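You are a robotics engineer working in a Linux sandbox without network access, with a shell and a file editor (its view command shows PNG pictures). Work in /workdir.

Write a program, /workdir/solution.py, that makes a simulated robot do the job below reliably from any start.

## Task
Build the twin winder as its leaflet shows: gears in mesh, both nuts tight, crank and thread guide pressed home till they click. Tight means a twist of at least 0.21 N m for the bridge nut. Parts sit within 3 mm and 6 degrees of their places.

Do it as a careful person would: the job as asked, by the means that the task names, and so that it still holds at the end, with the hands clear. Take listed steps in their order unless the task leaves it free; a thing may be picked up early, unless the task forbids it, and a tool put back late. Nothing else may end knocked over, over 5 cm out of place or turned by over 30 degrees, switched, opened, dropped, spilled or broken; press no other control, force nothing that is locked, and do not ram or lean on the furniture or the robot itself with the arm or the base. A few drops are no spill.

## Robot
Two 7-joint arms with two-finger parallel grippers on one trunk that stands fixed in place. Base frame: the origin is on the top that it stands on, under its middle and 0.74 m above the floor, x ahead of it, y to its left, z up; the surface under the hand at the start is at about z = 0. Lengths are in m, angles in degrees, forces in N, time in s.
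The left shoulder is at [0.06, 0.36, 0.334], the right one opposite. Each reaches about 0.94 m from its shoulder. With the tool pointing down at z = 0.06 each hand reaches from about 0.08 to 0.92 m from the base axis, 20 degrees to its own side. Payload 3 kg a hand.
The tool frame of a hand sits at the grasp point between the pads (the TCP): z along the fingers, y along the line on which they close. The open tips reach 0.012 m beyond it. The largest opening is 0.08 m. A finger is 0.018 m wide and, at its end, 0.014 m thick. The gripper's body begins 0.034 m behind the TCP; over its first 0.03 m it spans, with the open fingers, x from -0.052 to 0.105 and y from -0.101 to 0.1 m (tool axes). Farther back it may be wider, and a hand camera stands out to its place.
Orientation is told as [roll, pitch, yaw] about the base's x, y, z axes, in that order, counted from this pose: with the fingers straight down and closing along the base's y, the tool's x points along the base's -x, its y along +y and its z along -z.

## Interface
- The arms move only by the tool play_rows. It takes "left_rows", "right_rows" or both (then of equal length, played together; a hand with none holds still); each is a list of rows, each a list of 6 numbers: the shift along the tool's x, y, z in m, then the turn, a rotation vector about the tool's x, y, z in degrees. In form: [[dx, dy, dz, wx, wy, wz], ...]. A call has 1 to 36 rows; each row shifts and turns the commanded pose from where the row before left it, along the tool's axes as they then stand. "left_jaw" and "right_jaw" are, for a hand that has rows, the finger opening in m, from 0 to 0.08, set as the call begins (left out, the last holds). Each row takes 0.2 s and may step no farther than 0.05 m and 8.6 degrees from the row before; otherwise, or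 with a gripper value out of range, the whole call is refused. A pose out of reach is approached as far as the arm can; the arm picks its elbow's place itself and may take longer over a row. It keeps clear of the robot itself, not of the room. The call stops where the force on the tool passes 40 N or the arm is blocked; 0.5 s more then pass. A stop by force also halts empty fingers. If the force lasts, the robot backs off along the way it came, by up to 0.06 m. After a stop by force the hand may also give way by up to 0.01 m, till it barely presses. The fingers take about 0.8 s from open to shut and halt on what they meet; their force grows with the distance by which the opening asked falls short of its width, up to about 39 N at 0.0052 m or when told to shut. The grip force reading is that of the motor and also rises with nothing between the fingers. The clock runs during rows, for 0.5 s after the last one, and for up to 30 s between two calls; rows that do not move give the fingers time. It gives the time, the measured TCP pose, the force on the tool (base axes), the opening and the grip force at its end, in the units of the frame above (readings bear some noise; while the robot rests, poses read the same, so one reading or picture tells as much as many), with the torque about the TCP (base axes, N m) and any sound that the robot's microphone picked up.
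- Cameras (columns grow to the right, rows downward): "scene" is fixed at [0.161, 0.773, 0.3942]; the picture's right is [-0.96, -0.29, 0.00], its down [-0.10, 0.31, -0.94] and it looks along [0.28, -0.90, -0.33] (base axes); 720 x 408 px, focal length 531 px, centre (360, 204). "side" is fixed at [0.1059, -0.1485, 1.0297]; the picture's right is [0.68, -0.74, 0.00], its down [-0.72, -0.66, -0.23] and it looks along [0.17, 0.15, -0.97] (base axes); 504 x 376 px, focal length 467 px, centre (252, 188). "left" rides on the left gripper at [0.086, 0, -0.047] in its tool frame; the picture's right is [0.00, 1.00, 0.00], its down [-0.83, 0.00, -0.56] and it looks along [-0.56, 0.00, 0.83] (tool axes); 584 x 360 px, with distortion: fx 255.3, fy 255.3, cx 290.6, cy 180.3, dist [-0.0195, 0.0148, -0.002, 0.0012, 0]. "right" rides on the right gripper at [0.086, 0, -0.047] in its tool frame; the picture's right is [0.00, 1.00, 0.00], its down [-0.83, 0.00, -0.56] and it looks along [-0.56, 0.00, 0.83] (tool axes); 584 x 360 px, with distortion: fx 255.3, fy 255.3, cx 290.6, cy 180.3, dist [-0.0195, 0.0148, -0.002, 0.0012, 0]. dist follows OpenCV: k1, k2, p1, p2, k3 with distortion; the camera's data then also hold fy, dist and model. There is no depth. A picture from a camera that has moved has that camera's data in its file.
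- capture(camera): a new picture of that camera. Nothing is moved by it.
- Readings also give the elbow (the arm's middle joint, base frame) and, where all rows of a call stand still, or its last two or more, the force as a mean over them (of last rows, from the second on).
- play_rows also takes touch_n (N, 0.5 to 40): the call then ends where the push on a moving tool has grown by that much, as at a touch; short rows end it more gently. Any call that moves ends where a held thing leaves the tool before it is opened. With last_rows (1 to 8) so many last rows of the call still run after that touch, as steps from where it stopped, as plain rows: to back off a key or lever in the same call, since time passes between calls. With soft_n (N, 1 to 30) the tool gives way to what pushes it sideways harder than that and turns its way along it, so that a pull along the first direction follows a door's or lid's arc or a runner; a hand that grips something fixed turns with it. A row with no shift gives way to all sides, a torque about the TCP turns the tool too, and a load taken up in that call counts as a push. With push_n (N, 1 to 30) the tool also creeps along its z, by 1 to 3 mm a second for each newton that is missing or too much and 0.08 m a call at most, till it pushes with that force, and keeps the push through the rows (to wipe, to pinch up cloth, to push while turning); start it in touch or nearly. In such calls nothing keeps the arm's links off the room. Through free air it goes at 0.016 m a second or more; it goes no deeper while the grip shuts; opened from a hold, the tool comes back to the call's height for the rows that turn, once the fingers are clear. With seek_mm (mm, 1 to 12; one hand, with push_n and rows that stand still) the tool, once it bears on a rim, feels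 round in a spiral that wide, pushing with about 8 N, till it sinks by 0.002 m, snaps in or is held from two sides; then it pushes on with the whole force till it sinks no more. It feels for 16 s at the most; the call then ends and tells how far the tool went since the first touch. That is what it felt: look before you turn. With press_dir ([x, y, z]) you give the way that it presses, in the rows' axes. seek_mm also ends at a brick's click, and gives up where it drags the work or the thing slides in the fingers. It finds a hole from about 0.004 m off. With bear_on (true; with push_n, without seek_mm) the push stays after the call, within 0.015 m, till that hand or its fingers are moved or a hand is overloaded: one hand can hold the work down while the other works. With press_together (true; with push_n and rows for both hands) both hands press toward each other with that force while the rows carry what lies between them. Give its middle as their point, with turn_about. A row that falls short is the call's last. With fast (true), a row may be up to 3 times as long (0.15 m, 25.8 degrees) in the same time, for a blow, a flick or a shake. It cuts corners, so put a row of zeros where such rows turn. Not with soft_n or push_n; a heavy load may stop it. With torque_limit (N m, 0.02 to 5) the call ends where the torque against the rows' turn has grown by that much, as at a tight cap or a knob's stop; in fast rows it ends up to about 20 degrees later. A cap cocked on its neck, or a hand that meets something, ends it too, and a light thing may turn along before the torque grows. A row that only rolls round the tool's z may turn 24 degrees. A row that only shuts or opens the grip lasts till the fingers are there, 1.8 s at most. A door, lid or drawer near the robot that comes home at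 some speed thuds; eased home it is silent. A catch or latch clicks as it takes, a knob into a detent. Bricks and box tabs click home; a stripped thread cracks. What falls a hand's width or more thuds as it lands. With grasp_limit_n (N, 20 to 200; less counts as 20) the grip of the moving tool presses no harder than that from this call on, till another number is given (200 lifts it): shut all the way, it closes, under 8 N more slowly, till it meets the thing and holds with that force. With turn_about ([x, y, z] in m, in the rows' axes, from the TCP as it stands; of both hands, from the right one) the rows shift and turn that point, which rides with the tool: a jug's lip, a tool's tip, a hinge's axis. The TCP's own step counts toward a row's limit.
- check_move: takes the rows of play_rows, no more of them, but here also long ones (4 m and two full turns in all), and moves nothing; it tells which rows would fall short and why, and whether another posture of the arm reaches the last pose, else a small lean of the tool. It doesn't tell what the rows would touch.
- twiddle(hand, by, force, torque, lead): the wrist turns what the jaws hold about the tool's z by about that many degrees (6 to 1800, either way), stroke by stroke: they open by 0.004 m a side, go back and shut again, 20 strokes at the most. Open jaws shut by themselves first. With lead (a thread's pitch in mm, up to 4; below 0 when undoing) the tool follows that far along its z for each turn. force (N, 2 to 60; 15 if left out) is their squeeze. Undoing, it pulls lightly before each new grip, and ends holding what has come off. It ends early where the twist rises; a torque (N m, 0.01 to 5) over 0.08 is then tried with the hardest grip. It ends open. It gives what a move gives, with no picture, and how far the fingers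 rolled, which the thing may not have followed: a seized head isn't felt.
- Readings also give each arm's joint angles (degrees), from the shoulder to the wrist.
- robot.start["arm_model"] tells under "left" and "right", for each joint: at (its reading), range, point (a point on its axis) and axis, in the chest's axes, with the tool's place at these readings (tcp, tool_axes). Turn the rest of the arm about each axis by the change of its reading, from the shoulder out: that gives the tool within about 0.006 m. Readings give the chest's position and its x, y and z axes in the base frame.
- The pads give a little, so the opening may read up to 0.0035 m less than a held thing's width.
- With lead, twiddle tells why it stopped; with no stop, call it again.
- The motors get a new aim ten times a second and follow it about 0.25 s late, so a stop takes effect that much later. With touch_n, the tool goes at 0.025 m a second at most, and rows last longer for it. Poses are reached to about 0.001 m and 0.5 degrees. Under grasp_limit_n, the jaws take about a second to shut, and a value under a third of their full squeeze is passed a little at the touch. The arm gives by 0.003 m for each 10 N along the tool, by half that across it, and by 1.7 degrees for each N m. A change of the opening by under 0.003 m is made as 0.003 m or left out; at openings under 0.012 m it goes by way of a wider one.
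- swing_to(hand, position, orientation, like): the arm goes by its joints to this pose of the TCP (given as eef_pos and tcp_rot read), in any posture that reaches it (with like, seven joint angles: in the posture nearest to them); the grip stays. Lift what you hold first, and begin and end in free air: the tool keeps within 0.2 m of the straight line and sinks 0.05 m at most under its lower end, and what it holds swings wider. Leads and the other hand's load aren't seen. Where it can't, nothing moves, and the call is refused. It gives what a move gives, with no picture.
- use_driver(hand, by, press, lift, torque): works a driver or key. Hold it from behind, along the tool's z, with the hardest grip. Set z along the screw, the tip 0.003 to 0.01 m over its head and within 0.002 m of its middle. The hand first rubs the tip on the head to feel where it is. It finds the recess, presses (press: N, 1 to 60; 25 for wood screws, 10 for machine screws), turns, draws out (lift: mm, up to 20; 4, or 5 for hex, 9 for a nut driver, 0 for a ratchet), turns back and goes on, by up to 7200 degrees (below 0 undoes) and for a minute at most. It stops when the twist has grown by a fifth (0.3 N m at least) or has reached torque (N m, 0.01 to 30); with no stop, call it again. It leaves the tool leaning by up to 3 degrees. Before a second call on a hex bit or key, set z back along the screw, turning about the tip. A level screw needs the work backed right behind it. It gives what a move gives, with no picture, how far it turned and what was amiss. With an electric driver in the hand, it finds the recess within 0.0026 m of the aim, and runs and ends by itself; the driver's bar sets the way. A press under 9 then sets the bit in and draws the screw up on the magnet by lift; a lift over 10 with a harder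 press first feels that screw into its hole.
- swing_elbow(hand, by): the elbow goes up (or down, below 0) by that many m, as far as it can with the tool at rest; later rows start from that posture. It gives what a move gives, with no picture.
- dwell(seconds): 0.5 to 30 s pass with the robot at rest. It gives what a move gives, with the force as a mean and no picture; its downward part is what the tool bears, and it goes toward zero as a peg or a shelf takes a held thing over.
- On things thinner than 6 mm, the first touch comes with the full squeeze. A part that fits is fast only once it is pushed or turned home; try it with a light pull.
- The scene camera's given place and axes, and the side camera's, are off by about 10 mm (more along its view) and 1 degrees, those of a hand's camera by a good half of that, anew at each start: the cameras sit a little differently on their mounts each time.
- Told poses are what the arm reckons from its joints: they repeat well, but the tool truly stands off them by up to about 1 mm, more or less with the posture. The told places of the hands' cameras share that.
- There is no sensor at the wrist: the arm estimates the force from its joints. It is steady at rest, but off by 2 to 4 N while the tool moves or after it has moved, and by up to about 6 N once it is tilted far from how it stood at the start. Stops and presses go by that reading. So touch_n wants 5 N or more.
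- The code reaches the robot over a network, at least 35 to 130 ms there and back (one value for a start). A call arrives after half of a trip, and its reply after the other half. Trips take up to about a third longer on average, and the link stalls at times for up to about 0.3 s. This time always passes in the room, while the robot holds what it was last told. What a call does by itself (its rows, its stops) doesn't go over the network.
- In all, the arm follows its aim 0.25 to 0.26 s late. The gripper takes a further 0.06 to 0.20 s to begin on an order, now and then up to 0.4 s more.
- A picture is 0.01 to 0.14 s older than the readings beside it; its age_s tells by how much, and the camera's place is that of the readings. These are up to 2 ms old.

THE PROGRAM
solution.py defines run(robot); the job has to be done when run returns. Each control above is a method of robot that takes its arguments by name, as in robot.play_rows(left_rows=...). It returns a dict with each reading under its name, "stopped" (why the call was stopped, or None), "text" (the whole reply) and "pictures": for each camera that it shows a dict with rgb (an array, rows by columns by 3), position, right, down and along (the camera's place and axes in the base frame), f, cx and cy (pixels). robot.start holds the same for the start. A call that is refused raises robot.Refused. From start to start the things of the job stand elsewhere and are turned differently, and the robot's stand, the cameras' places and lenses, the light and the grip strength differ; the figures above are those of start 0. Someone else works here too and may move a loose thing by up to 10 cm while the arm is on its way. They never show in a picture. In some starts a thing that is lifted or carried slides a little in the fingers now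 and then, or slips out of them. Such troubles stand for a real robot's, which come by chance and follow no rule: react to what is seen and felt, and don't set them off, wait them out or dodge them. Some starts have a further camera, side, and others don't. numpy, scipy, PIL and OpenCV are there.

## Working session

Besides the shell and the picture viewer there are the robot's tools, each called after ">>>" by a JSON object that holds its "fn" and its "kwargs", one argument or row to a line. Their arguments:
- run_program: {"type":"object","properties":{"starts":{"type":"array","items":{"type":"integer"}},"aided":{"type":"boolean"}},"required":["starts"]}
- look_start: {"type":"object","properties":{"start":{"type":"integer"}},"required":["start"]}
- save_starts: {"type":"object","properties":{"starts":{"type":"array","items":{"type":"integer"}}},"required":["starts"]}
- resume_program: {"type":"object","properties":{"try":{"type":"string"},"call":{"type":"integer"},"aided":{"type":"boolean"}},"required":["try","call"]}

Start 0 reads:
time: 0.0
left_eef_pos: [0.6297, 0.1415, 0.2543]
left_tcp_rot: [0.0, 0.1, 0.0]
left_force: [0.0, 0.0, 0.0]
left_wrist_torque: [0.0, 0.0, 0.0]
left_finger_gap: 0.08
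left_gripper_force: 0.0
left_joint angles: [16.6, 15.2, 4.7, 110.4, -1.5, 54.5, 22.0]
left_elbow: [0.2131, 0.3072, 0.6181]
right_eef_pos: [0.592, -0.2875, 0.3259]
right_tcp_rot: [0.0, -0.1, -0.1]
right_force: [0.0, 0.0, 0.0]
right_wrist_torque: [0.0, 0.0, 0.0]
right_finger_gap: 0.08
right_gripper_force: 0.0
right_joint angles: [4.9, -1.5, 2.9, 121.3, 0.1, 60.1, 7.8]
right_elbow: [0.1338, -0.3497, 0.6521]
chest position: [0.0002, 0.0, 0.3339]
chest axes: [[1.0, 0.0004, 0.0], [-0.0004, 1.0, 0.0], [0.0, 0.0, 1.0]]
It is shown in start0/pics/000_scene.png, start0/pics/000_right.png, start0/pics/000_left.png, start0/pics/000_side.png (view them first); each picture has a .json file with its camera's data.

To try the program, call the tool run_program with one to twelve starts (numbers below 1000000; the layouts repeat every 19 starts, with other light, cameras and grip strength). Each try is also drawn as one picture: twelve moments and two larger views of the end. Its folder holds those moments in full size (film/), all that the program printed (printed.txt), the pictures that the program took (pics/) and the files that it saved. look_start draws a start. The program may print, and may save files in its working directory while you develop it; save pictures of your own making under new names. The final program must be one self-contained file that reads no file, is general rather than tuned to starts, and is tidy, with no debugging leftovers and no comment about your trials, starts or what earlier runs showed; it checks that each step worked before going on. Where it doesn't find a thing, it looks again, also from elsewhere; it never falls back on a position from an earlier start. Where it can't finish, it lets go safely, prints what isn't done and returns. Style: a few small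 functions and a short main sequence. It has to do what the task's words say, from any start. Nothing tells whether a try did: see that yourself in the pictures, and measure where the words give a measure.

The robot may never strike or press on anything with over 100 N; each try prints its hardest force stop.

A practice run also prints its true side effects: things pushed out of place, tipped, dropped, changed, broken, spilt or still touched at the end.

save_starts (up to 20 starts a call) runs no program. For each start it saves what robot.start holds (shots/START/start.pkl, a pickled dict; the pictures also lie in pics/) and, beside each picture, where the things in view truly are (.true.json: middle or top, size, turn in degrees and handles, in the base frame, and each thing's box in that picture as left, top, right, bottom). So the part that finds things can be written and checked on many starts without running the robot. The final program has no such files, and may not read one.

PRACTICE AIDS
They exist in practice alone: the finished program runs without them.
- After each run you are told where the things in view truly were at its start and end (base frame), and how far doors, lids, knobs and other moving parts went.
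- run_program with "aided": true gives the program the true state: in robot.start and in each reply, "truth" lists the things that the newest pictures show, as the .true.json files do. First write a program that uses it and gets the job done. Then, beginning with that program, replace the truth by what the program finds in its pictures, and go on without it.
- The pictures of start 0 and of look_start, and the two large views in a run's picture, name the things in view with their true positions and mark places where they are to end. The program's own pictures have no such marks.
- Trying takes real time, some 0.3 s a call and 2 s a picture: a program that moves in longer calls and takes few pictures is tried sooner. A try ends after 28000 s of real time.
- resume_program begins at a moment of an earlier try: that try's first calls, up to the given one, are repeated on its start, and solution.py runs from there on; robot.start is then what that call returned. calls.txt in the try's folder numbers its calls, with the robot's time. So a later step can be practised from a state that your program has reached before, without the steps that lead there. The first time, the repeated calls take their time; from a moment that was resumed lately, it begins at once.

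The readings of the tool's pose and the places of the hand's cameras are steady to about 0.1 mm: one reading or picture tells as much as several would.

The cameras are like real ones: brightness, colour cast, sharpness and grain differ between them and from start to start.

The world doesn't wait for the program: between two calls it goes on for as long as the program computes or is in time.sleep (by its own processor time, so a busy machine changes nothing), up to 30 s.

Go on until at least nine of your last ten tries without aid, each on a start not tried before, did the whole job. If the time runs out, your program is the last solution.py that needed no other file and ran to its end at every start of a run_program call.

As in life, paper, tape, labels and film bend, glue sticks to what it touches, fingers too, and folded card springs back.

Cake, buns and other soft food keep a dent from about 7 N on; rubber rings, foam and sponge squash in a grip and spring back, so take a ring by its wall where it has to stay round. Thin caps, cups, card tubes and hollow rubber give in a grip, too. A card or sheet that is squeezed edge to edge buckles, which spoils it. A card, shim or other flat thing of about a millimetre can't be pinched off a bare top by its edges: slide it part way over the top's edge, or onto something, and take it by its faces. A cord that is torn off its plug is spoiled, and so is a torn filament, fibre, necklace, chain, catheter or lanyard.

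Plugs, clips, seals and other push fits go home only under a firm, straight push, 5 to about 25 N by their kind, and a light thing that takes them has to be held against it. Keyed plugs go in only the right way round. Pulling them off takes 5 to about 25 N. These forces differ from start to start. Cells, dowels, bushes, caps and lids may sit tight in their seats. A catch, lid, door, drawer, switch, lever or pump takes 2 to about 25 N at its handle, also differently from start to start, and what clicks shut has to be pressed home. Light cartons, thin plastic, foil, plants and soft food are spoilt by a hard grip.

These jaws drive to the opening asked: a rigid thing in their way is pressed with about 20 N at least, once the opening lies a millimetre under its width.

```bash
cd /workdir; ls -laR . | head -60; cat start0/pics/*.json; nproc; free -g
```

```text
.:
total 16
drwxr-xr-x  4 agent agent 4096 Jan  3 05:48 .
drwxr-xr-x 22 root  root  4096 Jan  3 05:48 ..
drwxr-xr-x  2 agent agent 4096 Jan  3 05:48 pics
drwxr-xr-x  3 agent agent 4096 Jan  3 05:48 start0

./pics:
total 8
drwxr-xr-x 2 agent agent 4096 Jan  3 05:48 .
drwxr-xr-x 4 agent agent 4096 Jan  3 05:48 ..

./start0:
total 12
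drwxr-xr-x 3 agent agent 4096 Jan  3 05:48 .
drwxr-xr-x 4 agent agent 4096 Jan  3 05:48 ..
drwxr-xr-x 2 agent agent 4096 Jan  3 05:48 pics

./start0/pics:
total 1416
drwxr-xr-x 2 agent agent   4096 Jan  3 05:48 .
drwxr-xr-x 3 agent agent   4096 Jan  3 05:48 ..
-rw-r--r-- 1 agent agent    274 Jan  1  1970 000_left.json
-rw-r--r-- 1 agent agent 309463 Jan  1  1970 000_left.png
-rw-r--r-- 1 agent agent    274 Jan  1  1970 000_right.json
-rw-r--r-- 1 agent agent 271193 Jan  1  1970 000_right.png
-rw-r--r-- 1 agent agent    196 Jan  1  1970 000_scene.json
-rw-r--r-- 1 agent agent 508332 Jan  1  1970 000_scene.png
-rw-r--r-- 1 agent agent    197 Jan  1  1970 000_side.json
-rw-r--r-- 1 agent agent 327589 Jan  1  1970 000_side.png
{"position": [0.5433, 0.1392, 0.3026], "right": [0.0004, 1.0, -0.0013], "down": [0.8281, 0.0004, 0.5607], "along": [0.5607, -0.0013, -0.8281], "f": 255.3, "cx": 290.6, "cy": 180.3, "fy": 255.3, "dist": [-0.0195, 0.0148, -0.002, 0.0012, 0], "model": "radial", "age_s": 0.032}{"position": [0.5063, -0.2861, 0.3727], "right": [0.002, 1.0, -0.0013], "down": [0.8266, -0.0009, 0.5628], "along": [0.5628, -0.0022, -0.8266], "f": 255.3, "cx": 290.6, "cy": 180.3, "fy": 255.3, "dist": [-0.0195, 0.0148, -0.002, 0.0012, 0], "model": "radial", "age_s": 0.03}{"position": [0.161, 0.773, 0.3942], "right": [-0.9555, -0.295, 0.0], "down": [-0.0967, 0.3132, -0.9448], "along": [0.2787, -0.9027, -0.3278], "f": 531.3, "cx": 360.0, "cy": 204.0, "age_s": 0.103}{"position": [0.1059, -0.1485, 1.0297], "right": [0.6762, -0.7367, 0.0], "down": [-0.7176, -0.6587, -0.2262], "along": [0.1667, 0.153, -0.9741], "f": 466.6, "cx": 252.0, "cy": 188.0, "age_s": 0.06}2
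               total        used        free      shared  buff/cache   available
Mem:               3           0           3           0           0           3
Swap:              0           0           0
```

View /workdir/start0/pics/000_scene.png

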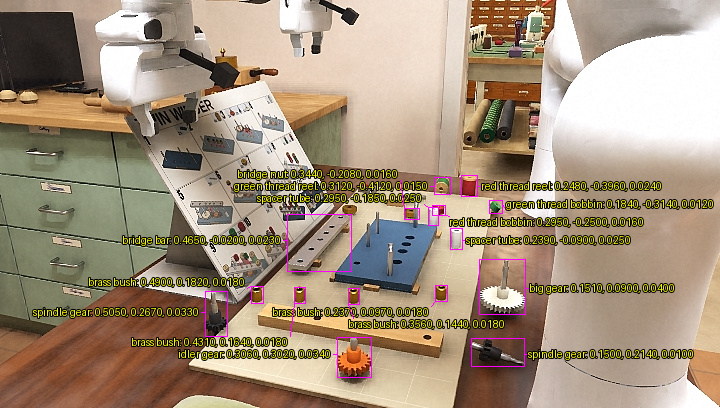

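View /workdir/start0/pics/000_right.png

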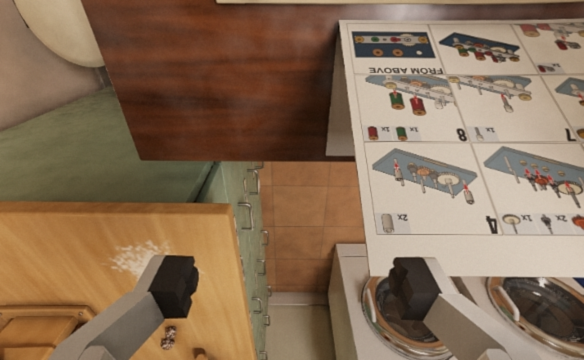

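View /workdir/start0/pics/000_left.png

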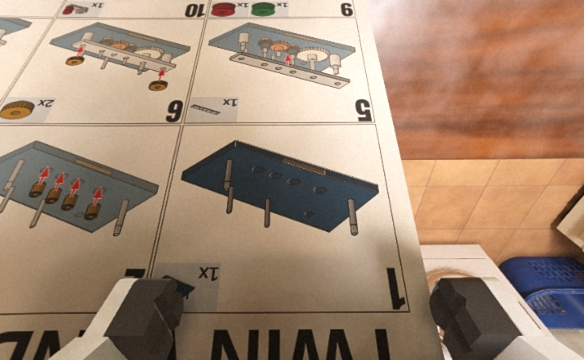

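View /workdir/start0/pics/000_side.png

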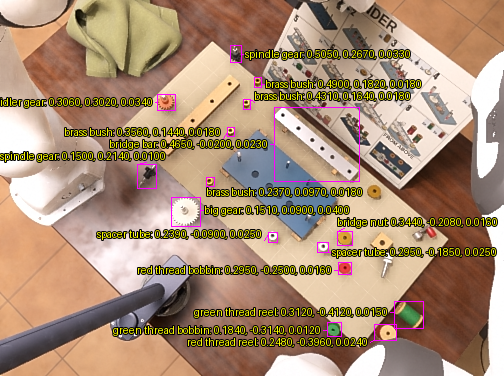

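>>> {"fn": "save_starts", "kwargs": {
  "starts": [0,1,2,3,4,5,6,7,8,9,10,11,12,13,14,15,16,17,18]
}}

```text
shots/0: start.pkl, pics/000_scene.true.json, pics/000_right.true.json, pics/000_left.true.json, pics/000_side.true.json
shots/1: start.pkl, pics/000_scene.true.json, pics/000_right.true.json, pics/000_left.true.json, pics/000_side.true.json
shots/2: start.pkl, pics/000_scene.true.json, pics/000_right.true.json, pics/000_left.true.json, pics/000_side.true.json
shots/3: start.pkl, pics/000_scene.true.json, pics/000_right.true.json, pics/000_left.true.json, pics/000_side.true.json
shots/4: start.pkl, pics/000_scene.true.json, pics/000_right.true.json, pics/000_left.true.json, pics/000_side.true.json
shots/5: start.pkl, pics/000_scene.true.json, pics/000_right.true.json, pics/000_left.true.json, pics/000_side.true.json
shots/6: start.pkl, pics/000_scene.true.json, pics/000_right.true.json, pics/000_left.true.json, pics/000_side.true.json
shots/7: start.pkl, pics/000_scene.true.json, pics/000_right.true.json, pics/000_left.true.json, pics/000_side.true.json
shots/8: start.pkl, pics/000_scene.true.json, pics/000_right.true.json, pics/000_left.true.json, pics/000_side.true.json
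shots/9: start.pkl, pics/000_scene.true.json, pics/000_right.true.json, pics/000_left.true.json, pics/000_side.true.json
shots/10: start.pkl, pics/000_scene.true.json, pics/000_right.true.json, pics/000_left.true.json, pics/000_side.true.json
shots/11: start.pkl, pics/000_scene.true.json, pics/000_right.true.json, pics/000_left.true.json, pics/000_side.true.json
shots/12: start.pkl, pics/000_scene.true.json, pics/000_right.true.json, pics/000_left.true.json, pics/000_side.true.json
shots/13: start.pkl, pics/000_scene.true.json, pics/000_right.true.json, pics/000_left.true.json, pics/000_side.true.json
shots/14: start.pkl, pics/000_scene.true.json, pics/000_right.true.json, pics/000_left.true.json, pics/000_side.true.json
shots/15: start.pkl, pics/000_scene.true.json, pics/000_right.true.json, pics/000_left.true.json, pics/000_side.true.json
shots/16: start.pkl, pics/000_scene.true.json, pics/000_right.true.json, pics/000_left.true.json, pics/000_side.true.json
shots/17: start.pkl, pics/000_scene.true.json, pics/000_right.true.json, pics/000_left.true.json, pics/000_side.true.json
shots/18: start.pkl, pics/000_scene.true.json, pics/000_right.true.json, pics/000_left.true.json, pics/000_side.true.json
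```

```bash
cd /workdir; ls -R shots/0; cat shots/0/pics/000_side.true.json; echo; echo; cat shots/0/pics/000_scene.true.json; echo; python3 -c "
import pickle
d=pickle.load(open('shots/0/start.pkl','rb'))
for k,v in d.items():
    if k=='pictures':
        for c,p in v.items(): print(c,{a:(b if a!='rgb' else b.shape) for a,b in p.items()})
    else: print(k,v)
"; python3 -V; pip list 2>/dev/null
```

```text
shots/0:
pics
start.pkl

shots/0/pics:
000_left.json
000_left.png
000_left.true.json
000_right.json
000_right.png
000_right.true.json
000_scene.json
000_scene.png
000_scene.true.json
000_side.json
000_side.png
000_side.true.json
{"time_s": 0.0, "things": [{"name": "brass bush", "centre": [0.237, 0.097, 0.018], "size": [0.016, 0.016, 0.018], "yaw": -170.0, "tilt": 0, "foot_top_z": [0.009, 0.027], "box": [206, 177, 214, 186]}, {"name": "brass bush", "centre": [0.356, 0.144, 0.018], "size": [0.016, 0.016, 0.018], "yaw": -28.0, "tilt": 0, "foot_top_z": [0.009, 0.027], "box": [227, 127, 234, 136]}, {"name": "brass bush", "centre": [0.49, 0.182, 0.018], "size": [0.016, 0.016, 0.018], "yaw": -140.0, "tilt": 0, "foot_top_z": [0.009, 0.027], "box": [254, 77, 261, 87]}, {"name": "brass bush", "centre": [0.431, 0.164, 0.018], "size": [0.016, 0.016, 0.018], "yaw": 70.0, "tilt": 0, "foot_top_z": [0.009, 0.027], "box": [243, 99, 250, 109]}, {"name": "big gear", "centre": [0.151, 0.09, 0.04], "size": [0.063, 0.063, 0.08], "yaw": 75.0, "tilt": 0, "foot_top_z": [0.0, 0.08], "box": [171, 197, 200, 226]}, {"name": "spindle gear", "centre": [0.15, 0.214, 0.01], "size": [0.027, 0.027, 0.065], "yaw": 135.0, "tilt": 104, "foot_top_z": [-0.014, 0.035], "box": [137, 164, 156, 188]}, {"name": "idler gear", "centre": [0.306, 0.302, 0.034], "size": [0.039, 0.039, 0.05], "yaw": 12.0, "tilt": 0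, "foot_top_z": [0.009, 0.059], "box": [157, 94, 175, 110]}, {"name": "spindle gear", "centre": [0.505, 0.267, 0.033], "size": [0.027, 0.027, 0.065], "yaw": -168.0, "tilt": 0, "foot_top_z": [0.0, 0.065], "box": [230, 45, 241, 62]}, {"name": "bridge bar", "centre": [0.465, -0.02, 0.023], "size": [0.228, 0.032, 0.008], "yaw": -90.0, "tilt": 0, "foot_top_z": [0.019, 0.027], "box": [274, 107, 359, 181]}, {"name": "spacer tube", "centre": [0.239, -0.09, 0.025], "size": [0.018, 0.018, 0.032], "yaw": 31.0, "tilt": 0, "foot_top_z": [0.009, 0.041], "box": [268, 232, 277, 242]}, {"name": "red thread bobbin", "centre": [0.295, -0.25, 0.016], "size": [0.025, 0.025, 0.013], "yaw": -90.0, "tilt": 0, "foot_top_z": [0.009, 0.022], "box": [338, 262, 351, 274]}, {"name": "red thread reel", "centre": [0.248, -0.396, 0.024], "size": [0.032, 0.032, 0.048], "yaw": 43.0, "tilt": 0, "foot_top_z": [0.0, 0.048], "box": [374, 324, 396, 340]}, {"name": "spacer tube", "centre": [0.295, -0.185, 0.025], "size": [0.018, 0.018, 0.032], "yaw": -90.0, "tilt": 0, "foot_top_z": [0.009, 0.041], "box": [317, 242, 328, 252]}, {"name": "green thread bobbin", "centre": [0.184, -0.314, 0.012], "size": [0.025, 0.025, 0.013], "yaw": 102.0, "tilt": 36, "foot_top_z": [-0.002, 0.027], "box": [327, 322, 341, 336]}, {"name": "green thread reel", "centre": [0.312, -0.412, 0.015], "size": [0.032, 0.032, 0.048], "yaw": -177.0, "tilt": 90, "foot_top_z": [-0.004, 0.035], "box": [394, 301, 423, 328]}, {"name": "bridge nut", "centre": [0.344, -0.208, 0.016], "size": [0.03, 0.03, 0.014], "yaw": 41.0, "tilt": 0, "foot_top_z": [0.009, 0.023], "box": [337, 231, 352, 245]}]}

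{"time_s": 0.0, "things": [{"name": "brass bush", "centre": [0.237, 0.097, 0.018], "size": [0.016, 0.016, 0.018], "yaw": -170.0, "tilt": 0, "foot_top_z": [0.009, 0.027], "box": [435, 285, 447, 301]}, {"name": "brass bush", "centre": [0.356, 0.144, 0.018], "size": [0.016, 0.016, 0.018], "yaw": -28.0, "tilt": 0, "foot_top_z": [0.009, 0.027], "box": [348, 288, 359, 304]}, {"name": "brass bush", "centre": [0.49, 0.182, 0.018], "size": [0.016, 0.016, 0.018], "yaw": -140.0, "tilt": 0, "foot_top_z": [0.009, 0.027], "box": [251, 286, 263, 303]}, {"name": "brass bush", "centre": [0.431, 0.164, 0.018], "size": [0.016, 0.016, 0.018], "yaw": 70.0, "tilt": 0, "foot_top_z": [0.009, 0.027], "box": [294, 287, 305, 303]}, {"name": "big gear", "centre": [0.151, 0.09, 0.04], "size": [0.063, 0.063, 0.08], "yaw": 75.0, "tilt": 0, "foot_top_z": [0.0, 0.08], "box": [479, 259, 525, 314]}, {"name": "spindle gear", "centre": [0.15, 0.214, 0.01], "size": [0.027, 0.027, 0.065], "yaw": 135.0, "tilt": 104, "foot_top_z": [-0.014, 0.035], "box": [471, 338, 524, 366]}, {"name": "idler gear", "centre": [0.306, 0.302, 0.034], "size": [0.039, 0.039, 0.05], "yaw": 12.0, "tilt": 0, "foot_top_z": [0.009, 0.059], "box": [337, 337, 371, 377]}, {"name": "spindle gear", "centre": [0.505, 0.267, 0.033], "size": [0.027, 0.027, 0.065], "yaw": -168.0, "tilt": 0, "foot_top_z": [0.0, 0.065], "box": [205, 291, 227, 336]}, {"name": "bridge bar", "centre": [0.465, -0.02, 0.023], "size": [0.228, 0.032, 0.008], "yaw": -90.0, "tilt": 0, "foot_top_z": [0.019, 0.027], "box": [287, 214, 351, 271]}, {"name": "spacer tube", "centre": [0.239, -0.09, 0.025], "size": [0.018, 0.018, 0.032], "yaw": 31.0, "tilt": 0, "foot_top_z": [0.009, 0.041], "box": [450, 228, 462, 249]}, {"name": "red thread bobbin", "centre": [0.295, -0.25, 0.016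], "size": [0.025, 0.025, 0.013], "yaw": -90.0, "tilt": 0, "foot_top_z": [0.009, 0.022], "box": [432, 205, 445, 215]}, {"name": "red thread reel", "centre": [0.248, -0.396, 0.024], "size": [0.032, 0.032, 0.048], "yaw": 43.0, "tilt": 0, "foot_top_z": [0.0, 0.048], "box": [461, 175, 477, 196]}, {"name": "spacer tube", "centre": [0.295, -0.185, 0.025], "size": [0.018, 0.018, 0.032], "yaw": -90.0, "tilt": 0, "foot_top_z": [0.009, 0.041], "box": [428, 207, 438, 225]}, {"name": "green thread bobbin", "centre": [0.184, -0.314, 0.012], "size": [0.025, 0.025, 0.013], "yaw": 102.0, "tilt": 36, "foot_top_z": [-0.002, 0.027], "box": [489, 200, 502, 213]}, {"name": "green thread reel", "centre": [0.312, -0.412, 0.015], "size": [0.032, 0.032, 0.048], "yaw": -177.0, "tilt": 90, "foot_top_z": [-0.004, 0.035], "box": [434, 177, 450, 194]}, {"name": "bridge nut", "centre": [0.344, -0.208, 0.016], "size": [0.03, 0.03, 0.014], "yaw": 41.0, "tilt": 0, "foot_top_z": [0.009, 0.023], "box": [404, 208, 419, 219]}]}
stopped None
text time: 0.0
left_eef_pos: [0.6297, 0.1415, 0.2543]
left_tcp_rot: [0.0, 0.1, 0.0]
left_force: [0.0, 0.0, 0.0]
left_wrist_torque: [0.0, 0.0, 0.0]
left_finger_gap: 0.08
left_gripper_force: 0.0
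left_joint angles: [16.6, 15.2, 4.7, 110.4, -1.5, 54.5, 22.0]
left_elbow: [0.2131, 0.3072, 0.6181]
right_eef_pos: [0.592, -0.2875, 0.3259]
right_tcp_rot: [0.0, -0.1, -0.1]
right_force: [0.0, 0.0, 0.0]
right_wrist_torque: [0.0, 0.0, 0.0]
right_finger_gap: 0.08
right_gripper_force: 0.0
right_joint angles: [4.9, -1.5, 2.9, 121.3, 0.1, 60.1, 7.8]
right_elbow: [0.1338, -0.3497, 0.6521]
chest position: [0.0002, 0.0, 0.3339]
chest axes: [[1.0, 0.0004, 0.0], [-0.0004, 1.0, 0.0], [0.0, 0.0, 1.0]]
time 0.0
left_eef_pos [0.6297, 0.1415, 0.2543]
left_tcp_rot [0.0, 0.1, 0.0]
left_force [0.0, 0.0, 0.0]
left_wrist_torque [0.0, 0.0, 0.0]
left_finger_gap 0.08
left_gripper_force 0.0
left_joint angles [16.6, 15.2, 4.7, 110.4, -1.5, 54.5, 22.0]
left_elbow [0.2131, 0.3072, 0.6181]
right_eef_pos [0.592, -0.2875, 0.3259]
right_tcp_rot [0.0, -0.1, -0.1]
right_force [0.0, 0.0, 0.0]
right_wrist_torque [0.0, 0.0, 0.0]
right_finger_gap 0.08
right_gripper_force 0.0
right_joint angles [4.9, -1.5, 2.9, 121.3, 0.1, 60.1, 7.8]
right_elbow [0.1338, -0.3497, 0.6521]
chest position [0.0002, 0.0, 0.3339]
chest axes [[1.0, 0.0004, 0.0], [-0.0004, 1.0, 0.0], [0.0, 0.0, 1.0]]
scene {'position': array([0.161 , 0.773 , 0.3942]), 'right': array([-0.9555, -0.295 ,  0.    ]), 'down': array([-0.0967,  0.3132, -0.9448]), 'along': array([ 0.2787, -0.9027, -0.3278]), 'f': 531.3, 'cx': 360.0, 'cy': 204.0, 'age_s': 0.103, 'rgb': (408, 720, 3)}
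right {'position': array([ 0.5063, -0.2861,  0.3727]), 'right': array([ 0.002 ,  1.    , -0.0013]), 'down': array([ 0.8266, -0.0009,  0.5628]), 'along': array([ 0.5628, -0.0022, -0.8266]), 'f': 255.3, 'cx': 290.6, 'cy': 180.3, 'fy': 255.3, 'dist': array([-0.0195,  0.0148, -0.002 ,  0.0012,  0.    ]), 'model': 'radial', 'age_s': 0.03, 'rgb': (360, 584, 3)}
left {'position': array([0.5433, 0.1392, 0.3026]), 'right': array([ 4.0e-04,  1.0e+00, -1.3e-03]), 'down': array([8.281e-01, 4.000e-04, 5.607e-01]), 'along': array([ 0.5607, -0.0013, -0.8281]), 'f': 255.3, 'cx': 290.6, 'cy': 180.3, 'fy': 255.3, 'dist': array([-0.0195,  0.0148, -0.002 ,  0.0012,  0.    ]), 'model': 'radial', 'age_s': 0.032, 'rgb': (360, 584, 3)}
side {'position': array([ 0.1059, -0.1485,  1.0297]), 'right': array([ 0.6762, -0.7367,  0.    ]), 'down': array([-0.7176, -0.6587, -0.2262]), 'along': array([ 0.1667,  0.153 , -0.9741]), 'f': 466.6, 'cx': 252.0, 'cy': 188.0, 'age_s': 0.06, 'rgb': (376, 504, 3)}
arm_model {'left': {'at': [16.57, 15.15, 4.73, 110.42, -1.5, 54.54, 21.98], 'range': [[-164.0, 164.0], [-99.0, 99.0], [-164.0, 164.0], [6.0, 174.0], [-164.0, 164.0], [-33.0, 179.0], [-209.0, 119.0]], 'point': [[0.06, 0.36, 0.0], [0.06, 0.36, 0.0], [0.1392, 0.3364, 0.305], [0.2133, 0.3073, 0.2836], [0.5483, 0.1741, 0.1276], [0.5483, 0.1741, 0.1276], [0.6298, 0.1412, 0.0205]], 'axis': [[0.0, 0.0, -1.0], [0.2852, 0.9585, 0.0], [-0.2506, 0.0746, -0.9652], [0.3606, 0.9325, -0.0216], [-0.7546, 0.3052, 0.581], [0.3748, 0.9271, -0.0002], [0.001, -0.0001, 1.0]], 'slides': [False, False, False, False, False, False, False], 'tcp': [0.6297, 0.1412, -0.0795], 'tool_axes': [[-1.0, 0.0005, 0.001], [0.0005, 1.0, 0.0001], [-0.001, 0.0001, -1.0]]}, 'right': {'at': [4.86, -1.48, 2.87, 121.28, 0.1, 60.1, 7.79], 'range': [[-164.0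, 164.0], [-99.0, 99.0], [-164.0, 164.0], [6.0, 174.0], [-164.0, 164.0], [-33.0, 179.0], [-209.0, 119.0]], 'point': [[0.06, -0.36, 0.0], [0.06, -0.36, 0.0], [0.0519, -0.3607, 0.3159], [0.1336, -0.3496, 0.3181], [0.5044, -0.2995, 0.1988], [0.5044, -0.2995, 0.1988], [0.5918, -0.2877, 0.092]], 'axis': [[0.0, 0.0, 1.0], [-0.0847, 0.9964, 0.0], [-0.0257, -0.0022, 0.9997], [-0.1344, 0.9909, -0.0013], [0.86, 0.116, -0.497], [-0.1335, 0.9911, 0.0003], [0.0017, 0.0005, -1.0]], 'slides': [False, False, False, False, False, False, False], 'tcp': [0.592, -0.2876, -0.008], 'tool_axes': [[-1.0, 0.0021, -0.0017], [0.0021, 1.0, 0.0005], [0.0017, 0.0005, -1.0]]}}
Python 3.13.15
```

```bash
cd /workdir; python3 -c "
import numpy, scipy, cv2, PIL; print(numpy.__version__, scipy.__version__, cv2.__version__, PIL.__version__)
import importlib
for m in ['torch','sklearn','matplotlib','numba','mujoco','skimage','jax']:
    try: importlib.import_module(m); print(m,'ok')
    except Exception as e: print(m,'no')
"; which gcc g++ cc clang; python3 - <<'E'
import json,glob,pickle
for s in range(19):
    seen={}
    for f in glob.glob(f'shots/{s}/pics/*.true.json'):
        for t in json.load(open(f))['things']:
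            seen[(t['name'],tuple(t.get('centre',t.get('top'))))]=t
    d=pickle.load(open(f'shots/{s}/start.pkl','rb'))
    print('START',s,list(d['pictures']),d['left_eef_pos'],d['right_eef_pos'],d['left_tcp_rot'],d['right_tcp_rot'],d['chest position'],d['chest axes'][0])
    if s<5:
      for k in sorted(seen):
        t=seen[k]; print('   ',t['name'],t['centre'],t['size'],t['yaw'],t['tilt'],{a:b for a,b in t.items() if a not in('name','centre','size','yaw','tilt','box','foot_top_z')})
E
```

```text
2.3.5 1.16.1 4.12.0 12.3.0
torch no
sklearn no
matplotlib no
numba no
mujoco ok
skimage no
jax no
START 0 ['scene', 'right', 'left', 'side'] [0.6297, 0.1415, 0.2543] [0.592, -0.2875, 0.3259] [0.0, 0.1, 0.0] [0.0, -0.1, -0.1] [0.0002, 0.0, 0.3339] [1.0, 0.0004, 0.0]
    big gear [0.151, 0.09, 0.04] [0.063, 0.063, 0.08] 75.0 0 {}
    brass bush [0.237, 0.097, 0.018] [0.016, 0.016, 0.018] -170.0 0 {}
    brass bush [0.356, 0.144, 0.018] [0.016, 0.016, 0.018] -28.0 0 {}
    brass bush [0.431, 0.164, 0.018] [0.016, 0.016, 0.018] 70.0 0 {}
    brass bush [0.49, 0.182, 0.018] [0.016, 0.016, 0.018] -140.0 0 {}
    bridge bar [0.465, -0.02, 0.023] [0.228, 0.032, 0.008] -90.0 0 {}
    bridge nut [0.344, -0.208, 0.016] [0.03, 0.03, 0.014] 41.0 0 {}
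    green thread bobbin [0.184, -0.314, 0.012] [0.025, 0.025, 0.013] 102.0 36 {}
    green thread reel [0.312, -0.412, 0.015] [0.032, 0.032, 0.048] -177.0 90 {}
    idler gear [0.306, 0.302, 0.034] [0.039, 0.039, 0.05] 12.0 0 {}
    red thread bobbin [0.295, -0.25, 0.016] [0.025, 0.025, 0.013] -90.0 0 {}
    red thread reel [0.248, -0.396, 0.024] [0.032, 0.032, 0.048] 43.0 0 {}
    spacer tube [0.239, -0.09, 0.025] [0.018, 0.018, 0.032] 31.0 0 {}
    spacer tube [0.295, -0.185, 0.025] [0.018, 0.018, 0.032] -90.0 0 {}
    spindle gear [0.15, 0.214, 0.01] [0.027, 0.027, 0.065] 135.0 104 {}
    spindle gear [0.505, 0.267, 0.033] [0.027, 0.027, 0.065] -168.0 0 {}
START 1 ['scene', 'right', 'left', 'side'] [0.6519, 0.1696, 0.2901] [0.4693, -0.3034, 0.2655] [0.0, 0.0, 0.1] [0.1, -0.1, 0.0] [0.0001, 0.0, 0.3339] [1.0, 0.0004, 0.0]
    big gear [0.212, 0.27, 0.049] [0.063, 0.063, 0.08] -84.0 0 {}
    brass bush [0.127, 0.193, 0.009] [0.016, 0.016, 0.018] -65.0 0 {}
    brass bush [0.315, 0.127, 0.018] [0.016, 0.016, 0.018] 14.0 0 {}
    brass bush [0.406, 0.132, 0.018] [0.016, 0.016, 0.018] -83.0 0 {}
    brass bush [0.422, 0.083, 0.018] [0.016, 0.016, 0.018] 74.0 0 {}
    bridge bar [0.415, -0.07, 0.023] [0.228, 0.032, 0.008] -90.0 0 {}
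    bridge nut [0.31, -0.235, 0.016] [0.03, 0.03, 0.014] -90.0 0 {}
    green thread bobbin [0.18, -0.086, 0.016] [0.025, 0.025, 0.013] -113.0 0 {}
    green thread reel [0.27, -0.365, 0.033] [0.032, 0.032, 0.048] -90.0 0 {}
    idler gear [0.115, 0.084, 0.025] [0.039, 0.039, 0.05] 174.0 0 {}
    red thread bobbin [0.245, -0.3, 0.016] [0.025, 0.025, 0.013] -90.0 0 {}
    red thread reel [0.212, -0.413, 0.033] [0.032, 0.032, 0.048] 4.0 0 {}
    spacer tube [0.097, -0.128, 0.016] [0.018, 0.018, 0.032] 117.0 0 {}
    spacer tube [0.295, -0.283, 0.025] [0.018, 0.018, 0.032] 44.0 0 {}
    spindle gear [0.325, 0.213, 0.042] [0.027, 0.027, 0.065] -25.0 0 {}
    spindle gear [0.432, 0.229, 0.042] [0.027, 0.027, 0.065] 130.0 0 {}
START 2 ['scene', 'right', 'left', 'side'] [0.563, 0.204, 0.255] [0.495, -0.3235, 0.3121] [0.0, 0.0, 0.0] [0.0, 0.0, 0.0] [-0.0002, 0.0, 0.3341] [1.0, 0.0, 0.0]
    big gear [0.163, 0.228, 0.04] [0.063, 0.063, 0.08] 89.0 0 {}
    brass bush [0.244, 0.044, 0.018] [0.016, 0.016, 0.018] 140.0 0 {}
    brass bush [0.297, 0.148, 0.018] [0.016, 0.016, 0.018] 36.0 0 {}
    brass bush [0.425, -0.142, 0.018] [0.016, 0.016, 0.018] -48.0 0 {}
    brass bush [0.484, 0.204, 0.018] [0.016, 0.016, 0.018] 130.0 0 {}
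    bridge bar [0.465, -0.02, 0.023] [0.228, 0.032, 0.008] -90.0 0 {}
    bridge nut [0.356, -0.213, 0.016] [0.03, 0.03, 0.014] -166.0 0 {}
    green thread bobbin [0.183, -0.281, 0.012] [0.025, 0.025, 0.013] -177.0 34 {}
    green thread reel [0.32, -0.371, 0.033] [0.032, 0.032, 0.048] 111.0 0 {}
    idler gear [0.14, 0.128, 0.025] [0.039, 0.039, 0.05] -56.0 0 {}
    red thread bobbin [0.295, -0.25, 0.016] [0.025, 0.025, 0.013] -90.0 0 {}
    red thread reel [0.25, -0.315, 0.033] [0.032, 0.032, 0.048] -90.0 0 {}
    spacer tube [0.212, -0.037, 0.025] [0.018, 0.018, 0.032] -25.0 0 {}
    spacer tube [0.261, -0.185, 0.025] [0.018, 0.018, 0.032] -113.0 0 {}
    spindle gear [0.383, 0.318, 0.042] [0.027, 0.027, 0.065] 52.0 0 {}
    spindle gear [0.452, 0.286, 0.042] [0.027, 0.027, 0.065] 78.0 0 {}
START 3 ['scene', 'right', 'left', 'side'] [0.595, 0.2914, 0.2989] [0.4781, -0.2201, 0.3127] [0.0, 0.0, 0.0] [0.1, 0.0, 0.1] [0.0002, -0.0, 0.3341] [1.0, 0.0004, 0.0]
    big gear [0.199, 0.083, 0.049] [0.063, 0.063, 0.08] -76.0 0 {}
    brass bush [0.362, 0.304, 0.018] [0.016, 0.016, 0.018] 78.0 0 {}
    brass bush [0.363, 0.125, 0.018] [0.016, 0.016, 0.018] 36.0 0 {}
    brass bush [0.452, 0.146, 0.018] [0.016, 0.016, 0.018] -68.0 0 {}
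    brass bush [0.494, 0.184, 0.018] [0.016, 0.016, 0.018] 3.0 0 {}
    bridge bar [0.465, -0.02, 0.023] [0.228, 0.032, 0.008] -90.0 0 {}
    bridge nut [0.36, -0.234, 0.016] [0.03, 0.03, 0.014] -13.0 0 {}
    green thread bobbin [0.068, -0.214, 0.007] [0.025, 0.025, 0.013] 29.0 0 {}
    green thread reel [0.273, -0.417, 0.015] [0.032, 0.032, 0.048] 5.0 90 {}
    idler gear [0.17, 0.279, 0.025] [0.039, 0.039, 0.05] 139.0 0 {}
    red thread bobbin [0.295, -0.25, 0.016] [0.025, 0.025, 0.013] -90.0 0 {}
    red thread reel [0.268, -0.32, 0.033] [0.032, 0.032, 0.048] -114.0 0 {}
    spacer tube [0.202, -0.109, 0.025] [0.018, 0.018, 0.032] 109.0 0 {}
    spacer tube [0.281, -0.165, 0.025] [0.018, 0.018, 0.032] 145.0 0 {}
    spindle gear [0.184, 0.178, 0.033] [0.027, 0.027, 0.065] 154.0 0 {}
    spindle gear [0.497, 0.244, 0.042] [0.027, 0.027, 0.065] 51.0 0 {}
START 4 ['scene', 'right', 'left', 'side'] [0.5978, 0.228, 0.3174] [0.6141, -0.2435, 0.3154] [0.0, 0.0, -0.1] [0.1, 0.0, 0.0] [0.0002, -0.0001, 0.334] [1.0, 0.0004, 0.0]
    big gear [0.162, 0.228, 0.037] [0.063, 0.063, 0.08] 22.0 26 {}
    brass bush [0.233, 0.077, 0.018] [0.016, 0.016, 0.018] 98.0 0 {}
    brass bush [0.32, 0.162, 0.018] [0.016, 0.016, 0.018] 77.0 0 {}
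    brass bush [0.426, 0.158, 0.018] [0.016, 0.016, 0.018] -78.0 0 {}
    brass bush [0.491, 0.118, 0.018] [0.016, 0.016, 0.018] -135.0 0 {}
    bridge bar [0.465, -0.02, 0.023] [0.228, 0.032, 0.008] -90.0 0 {}
    bridge nut [0.369, -0.221, 0.016] [0.03, 0.03, 0.014] 159.0 0 {}
    green thread bobbin [0.183, -0.316, 0.012] [0.025, 0.025, 0.013] 78.0 32 {}
    green thread reel [0.298, -0.405, 0.024] [0.032, 0.032, 0.048] -108.0 0 {}
    idler gear [0.179, 0.095, 0.025] [0.039, 0.039, 0.05] 18.0 0 {}
    red thread bobbin [0.295, -0.25, 0.016] [0.025, 0.025, 0.013] -90.0 0 {}
    red thread reel [0.295, -0.327, 0.033] [0.032, 0.032, 0.048] 12.0 0 {}
    spacer tube [0.109, -0.059, 0.016] [0.018, 0.018, 0.032] -127.0 0 {}
    spacer tube [0.289, -0.169, 0.025] [0.018, 0.018, 0.032] -61.0 0 {}
    spindle gear [0.383, 0.266, 0.042] [0.027, 0.027, 0.065] 22.0 0 {}
    spindle gear [0.498, 0.27, 0.042] [0.027, 0.027, 0.065] -118.0 0 {}
START 5 ['scene', 'right', 'left', 'side'] [0.5465, 0.012, 0.3294] [0.4153, -0.5065, 0.2905] [0.0, 0.0, 0.1] [0.0, 0.0, 0.0] [-0.0, 0.0001, 0.3341] [1.0, 0.0004, 0.0]
START 6 ['scene', 'right', 'left', 'side'] [0.5334, 0.1696, 0.299] [0.5422, -0.2502, 0.2855] [0.0, 0.0, 0.0] [0.0, 0.0, 0.0] [0.0001, -0.0, 0.3338] [1.0, 0.0, 0.0]
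START 7 ['scene', 'right', 'left', 'side'] [0.5377, 0.3199, 0.2654] [0.4949, -0.1431, 0.3156] [0.0, 0.1, 0.1] [0.0, -0.1, 0.0] [0.0001, 0.0, 0.3342] [1.0, 0.0004, 0.0]
START 8 ['scene', 'right', 'left', 'side'] [0.606, 0.3292, 0.3362] [0.5188, -0.172, 0.3251] [0.0, -0.1, 0.0] [0.0, 0.0, 0.0] [0.0001, -0.0001, 0.3339] [1.0, 0.0004, 0.0]
START 9 ['scene', 'right', 'left', 'side'] [0.5729, 0.1957, 0.2947] [0.5446, -0.2678, 0.2871] [0.0, 0.0, 0.0] [0.0, 0.0, 0.0] [-0.0002, -0.0, 0.334] [1.0, 0.0, 0.0]
START 10 ['scene', 'right', 'left', 'side'] [0.4488, 0.2518, 0.3405] [0.621, -0.2066, 0.3504] [0.0, -0.1, 0.0] [0.1, -0.3, -0.1] [-0.0001, -0.0003, 0.334] [1.0, 0.0004, 0.0]
START 11 ['scene', 'right', 'left', 'side'] [0.6758, 0.0974, 0.2492] [0.5026, -0.3989, 0.2536] [0.0, 0.0, 0.0] [0.0, 0.0, 0.0] [0.0, 0.0001, 0.334] [1.0, 0.0004, 0.0]
START 12 ['scene', 'right', 'left', 'side'] [0.4833, 0.2563, 0.2728] [0.6053, -0.227, 0.2815] [0.0, 0.0, 0.0] [0.0, 0.1, 0.0] [-0.0002, 0.0001, 0.3341] [1.0, 0.0, 0.0]
START 13 ['scene', 'right', 'left', 'side'] [0.6376, 0.2573, 0.2784] [0.6005, -0.2546, 0.2562] [0.0, 0.0, 0.1] [0.0, 0.0, 0.0] [0.0, 0.0, 0.3341] [1.0, 0.0004, 0.0]
START 14 ['scene', 'right', 'left', 'side'] [0.5301, 0.2138, 0.3173] [0.5339, -0.2481, 0.3469] [0.0, 0.0, 0.0] [0.0, 0.1, 0.0] [0.0001, 0.0, 0.334] [1.0, 0.0004, 0.0]
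START 15 ['scene', 'right', 'left', 'side'] [0.6353, 0.1857, 0.2546] [0.5329, -0.2408, 0.3276] [0.0, 0.0, 0.1] [0.0, 0.0, 0.1] [0.0002, -0.0, 0.334] [1.0, 0.0004, 0.0]
START 16 ['scene', 'right', 'left', 'side'] [0.5389, 0.1475, 0.3107] [0.432, -0.3414, 0.3363] [0.0, 0.0, 0.0] [0.1, 0.0, 0.0] [0.0, -0.0, 0.3339] [1.0, 0.0004, 0.0]
START 17 ['scene', 'right', 'left', 'side'] [0.5513, 0.3582, 0.3394] [0.5553, -0.0722, 0.2653] [0.0, 0.0, 0.0] [0.0, 0.0, 0.0] [-0.0001, -0.0001, 0.334] [1.0, 0.0, 0.0]
START 18 ['scene', 'right', 'left', 'side'] [0.6326, 0.1411, 0.259] [0.5641, -0.3261, 0.3027] [0.0, 0.0, 0.0] [0.0, 0.0, 0.1] [-0.0001, 0.0001, 0.334] [1.0, 0.0004, 0.0]which: no gcc in (/usr/local/sbin:/usr/local/bin:/usr/sbin:/usr/bin:/sbin:/bin)
which: no g++ in (/usr/local/sbin:/usr/local/bin:/usr/sbin:/usr/bin:/sbin:/bin)
which: no cc in (/usr/local/sbin:/usr/local/bin:/usr/sbin:/usr/bin:/sbin:/bin)
which: no clang in (/usr/local/sbin:/usr/local/bin:/usr/sbin:/usr/bin:/sbin:/bin)
```

```bash
cd /workdir; mkdir -p v; python3 - <<'E'
import pickle,numpy as np,cv2
from PIL import Image
for cam in ['scene','side']:
  for part,rng in enumerate([range(0,6),range(6,12),range(12,19)]):
    ims=[]
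    for s in rng:
        d=pickle.load(open(f'shots/{s}/start.pkl','rb'))
        im=d['pictures'][cam]['rgb'].copy()
        print(s,cam,im.shape,d['pictures'][cam]['position'],d['pictures'][cam]['f'],d['pictures']['left']['rgb'].shape,d['pictures']['left']['f'])
        c=np.zeros((480,720,3),np.uint8); h,w=im.shape[:2]
        k=min(480/h,720/w); im=cv2.resize(im,None,fx=k,fy=k); c[:im.shape[0],:im.shape[1]]=im[:480,:720]
        cv2.putText(c,str(s),(5,25),0,1,(255,0,255),2); ims.append(c)
    while len(ims)%2: ims.append(np.zeros_like(ims[0]))
    Image.fromarray(np.vstack([np.hstack(ims[i:i+2]) for i in range(0,len(ims),2)])).save(f'v/{cam}{part}.png')
E
```

```text
0 scene (408, 720, 3) [0.161  0.773  0.3942] 531.3 (360, 584, 3) 255.3
1 scene (408, 720, 3) [0.5407 0.7336 0.5018] 560.5 (360, 584, 3) 255.3
2 scene (408, 720, 3) [0.3202 0.8619 0.3526] 560.5 (360, 584, 3) 255.3
3 scene (408, 720, 3) [0.6859 1.1014 0.5097] 560.5 (360, 584, 3) 255.3
4 scene (408, 720, 3) [ 0.6537 -0.8609  0.3379] 560.5 (360, 584, 3) 255.3
5 scene (408, 720, 3) [0.5688 0.6119 0.4444] 526.4 (360, 584, 3) 255.3
6 scene (408, 720, 3) [0.3255 0.8107 0.4327] 550.9 (360, 584, 3) 255.3
7 scene (408, 720, 3) [0.5386 0.7733 0.504 ] 501.8 (360, 584, 3) 255.3
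8 scene (408, 720, 3) [0.5969 0.8142 0.4675] 560.5 (360, 584, 3) 255.3
9 scene (408, 720, 3) [0.7704 1.075  0.3925] 560.5 (360, 584, 3) 255.3
10 scene (408, 720, 3) [ 0.1524 -0.8943  0.3979] 539.1 (360, 584, 3) 255.3
11 scene (408, 720, 3) [0.5469 0.7697 0.3965] 560.5 (360, 584, 3) 255.3
12 scene (408, 720, 3) [0.7341 0.6744 0.4973] 560.5 (360, 584, 3) 255.3
13 scene (408, 720, 3) [0.6187 0.7763 0.4889] 544.2 (360, 584, 3) 255.3
14 scene (408, 720, 3) [0.4862 0.7413 0.5228] 560.5 (360, 584, 3) 255.3
15 scene (408, 720, 3) [0.5294 0.7455 0.4887] 560.5 (360, 584, 3) 255.3
16 scene (408, 720, 3) [0.518  0.7419 0.3194] 560.5 (360, 584, 3) 255.3
17 scene (408, 720, 3) [0.4214 0.8365 0.5107] 560.5 (360, 584, 3) 255.3
18 scene (408, 720, 3) [0.4351 0.6697 0.4834] 493.7 (360, 584, 3) 255.3
0 side (376, 504, 3) [ 0.1059 -0.1485  1.0297] 466.6 (360, 584, 3) 255.3
1 side (376, 504, 3) [ 0.0383 -0.0793  1.0715] 470.0 (360, 584, 3) 255.3
2 side (376, 504, 3) [ 0.0061 -0.0496  1.0678] 475.6 (360, 584, 3) 255.3
3 side (376, 504, 3) [0.0785 0.0526 1.0883] 426.0 (360, 584, 3) 255.3
4 side (376, 504, 3) [ 0.0026 -0.0069  1.0335] 416.0 (360, 584, 3) 255.3
5 side (376, 504, 3) [ 0.0493 -0.0891  1.0634] 433.1 (360, 584, 3) 255.3
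6 side (376, 504, 3) [-0.096   0.0685  1.0385] 341.4 (360, 584, 3) 255.3
7 side (376, 504, 3) [-0.0308  0.0519  1.0489] 415.6 (360, 584, 3) 255.3
8 side (376, 504, 3) [-0.4459 -1.7419  1.3872] 516.5 (360, 584, 3) 255.3
9 side (376, 504, 3) [ 0.0699 -0.169   1.0793] 480.5 (360, 584, 3) 255.3
10 side (376, 504, 3) [-0.0741  0.0991  1.0008] 301.7 (360, 584, 3) 255.3
11 side (376, 504, 3) [ 0.0233 -0.0795  1.104 ] 448.1 (360, 584, 3) 255.3
12 side (376, 504, 3) [0.0373 0.0013 1.06  ] 516.5 (360, 584, 3) 255.3
13 side (376, 504, 3) [-0.0484  0.0688  1.1194] 385.2 (360, 584, 3) 255.3
14 side (376, 504, 3) [ 0.073  -0.1344  1.0746] 496.0 (360, 584, 3) 255.3
15 side (376, 504, 3) [ 0.0229 -0.0167  1.023 ] 488.2 (360, 584, 3) 255.3
16 side (376, 504, 3) [-0.0235 -0.1047  1.0668] 460.5 (360, 584, 3) 255.3
17 side (376, 504, 3) [0.0253 0.0564 1.067 ] 508.1 (360, 584, 3) 255.3
18 side (376, 504, 3) [ 0.0793 -0.8924  0.6661] 422.4 (360, 584, 3) 255.3
```

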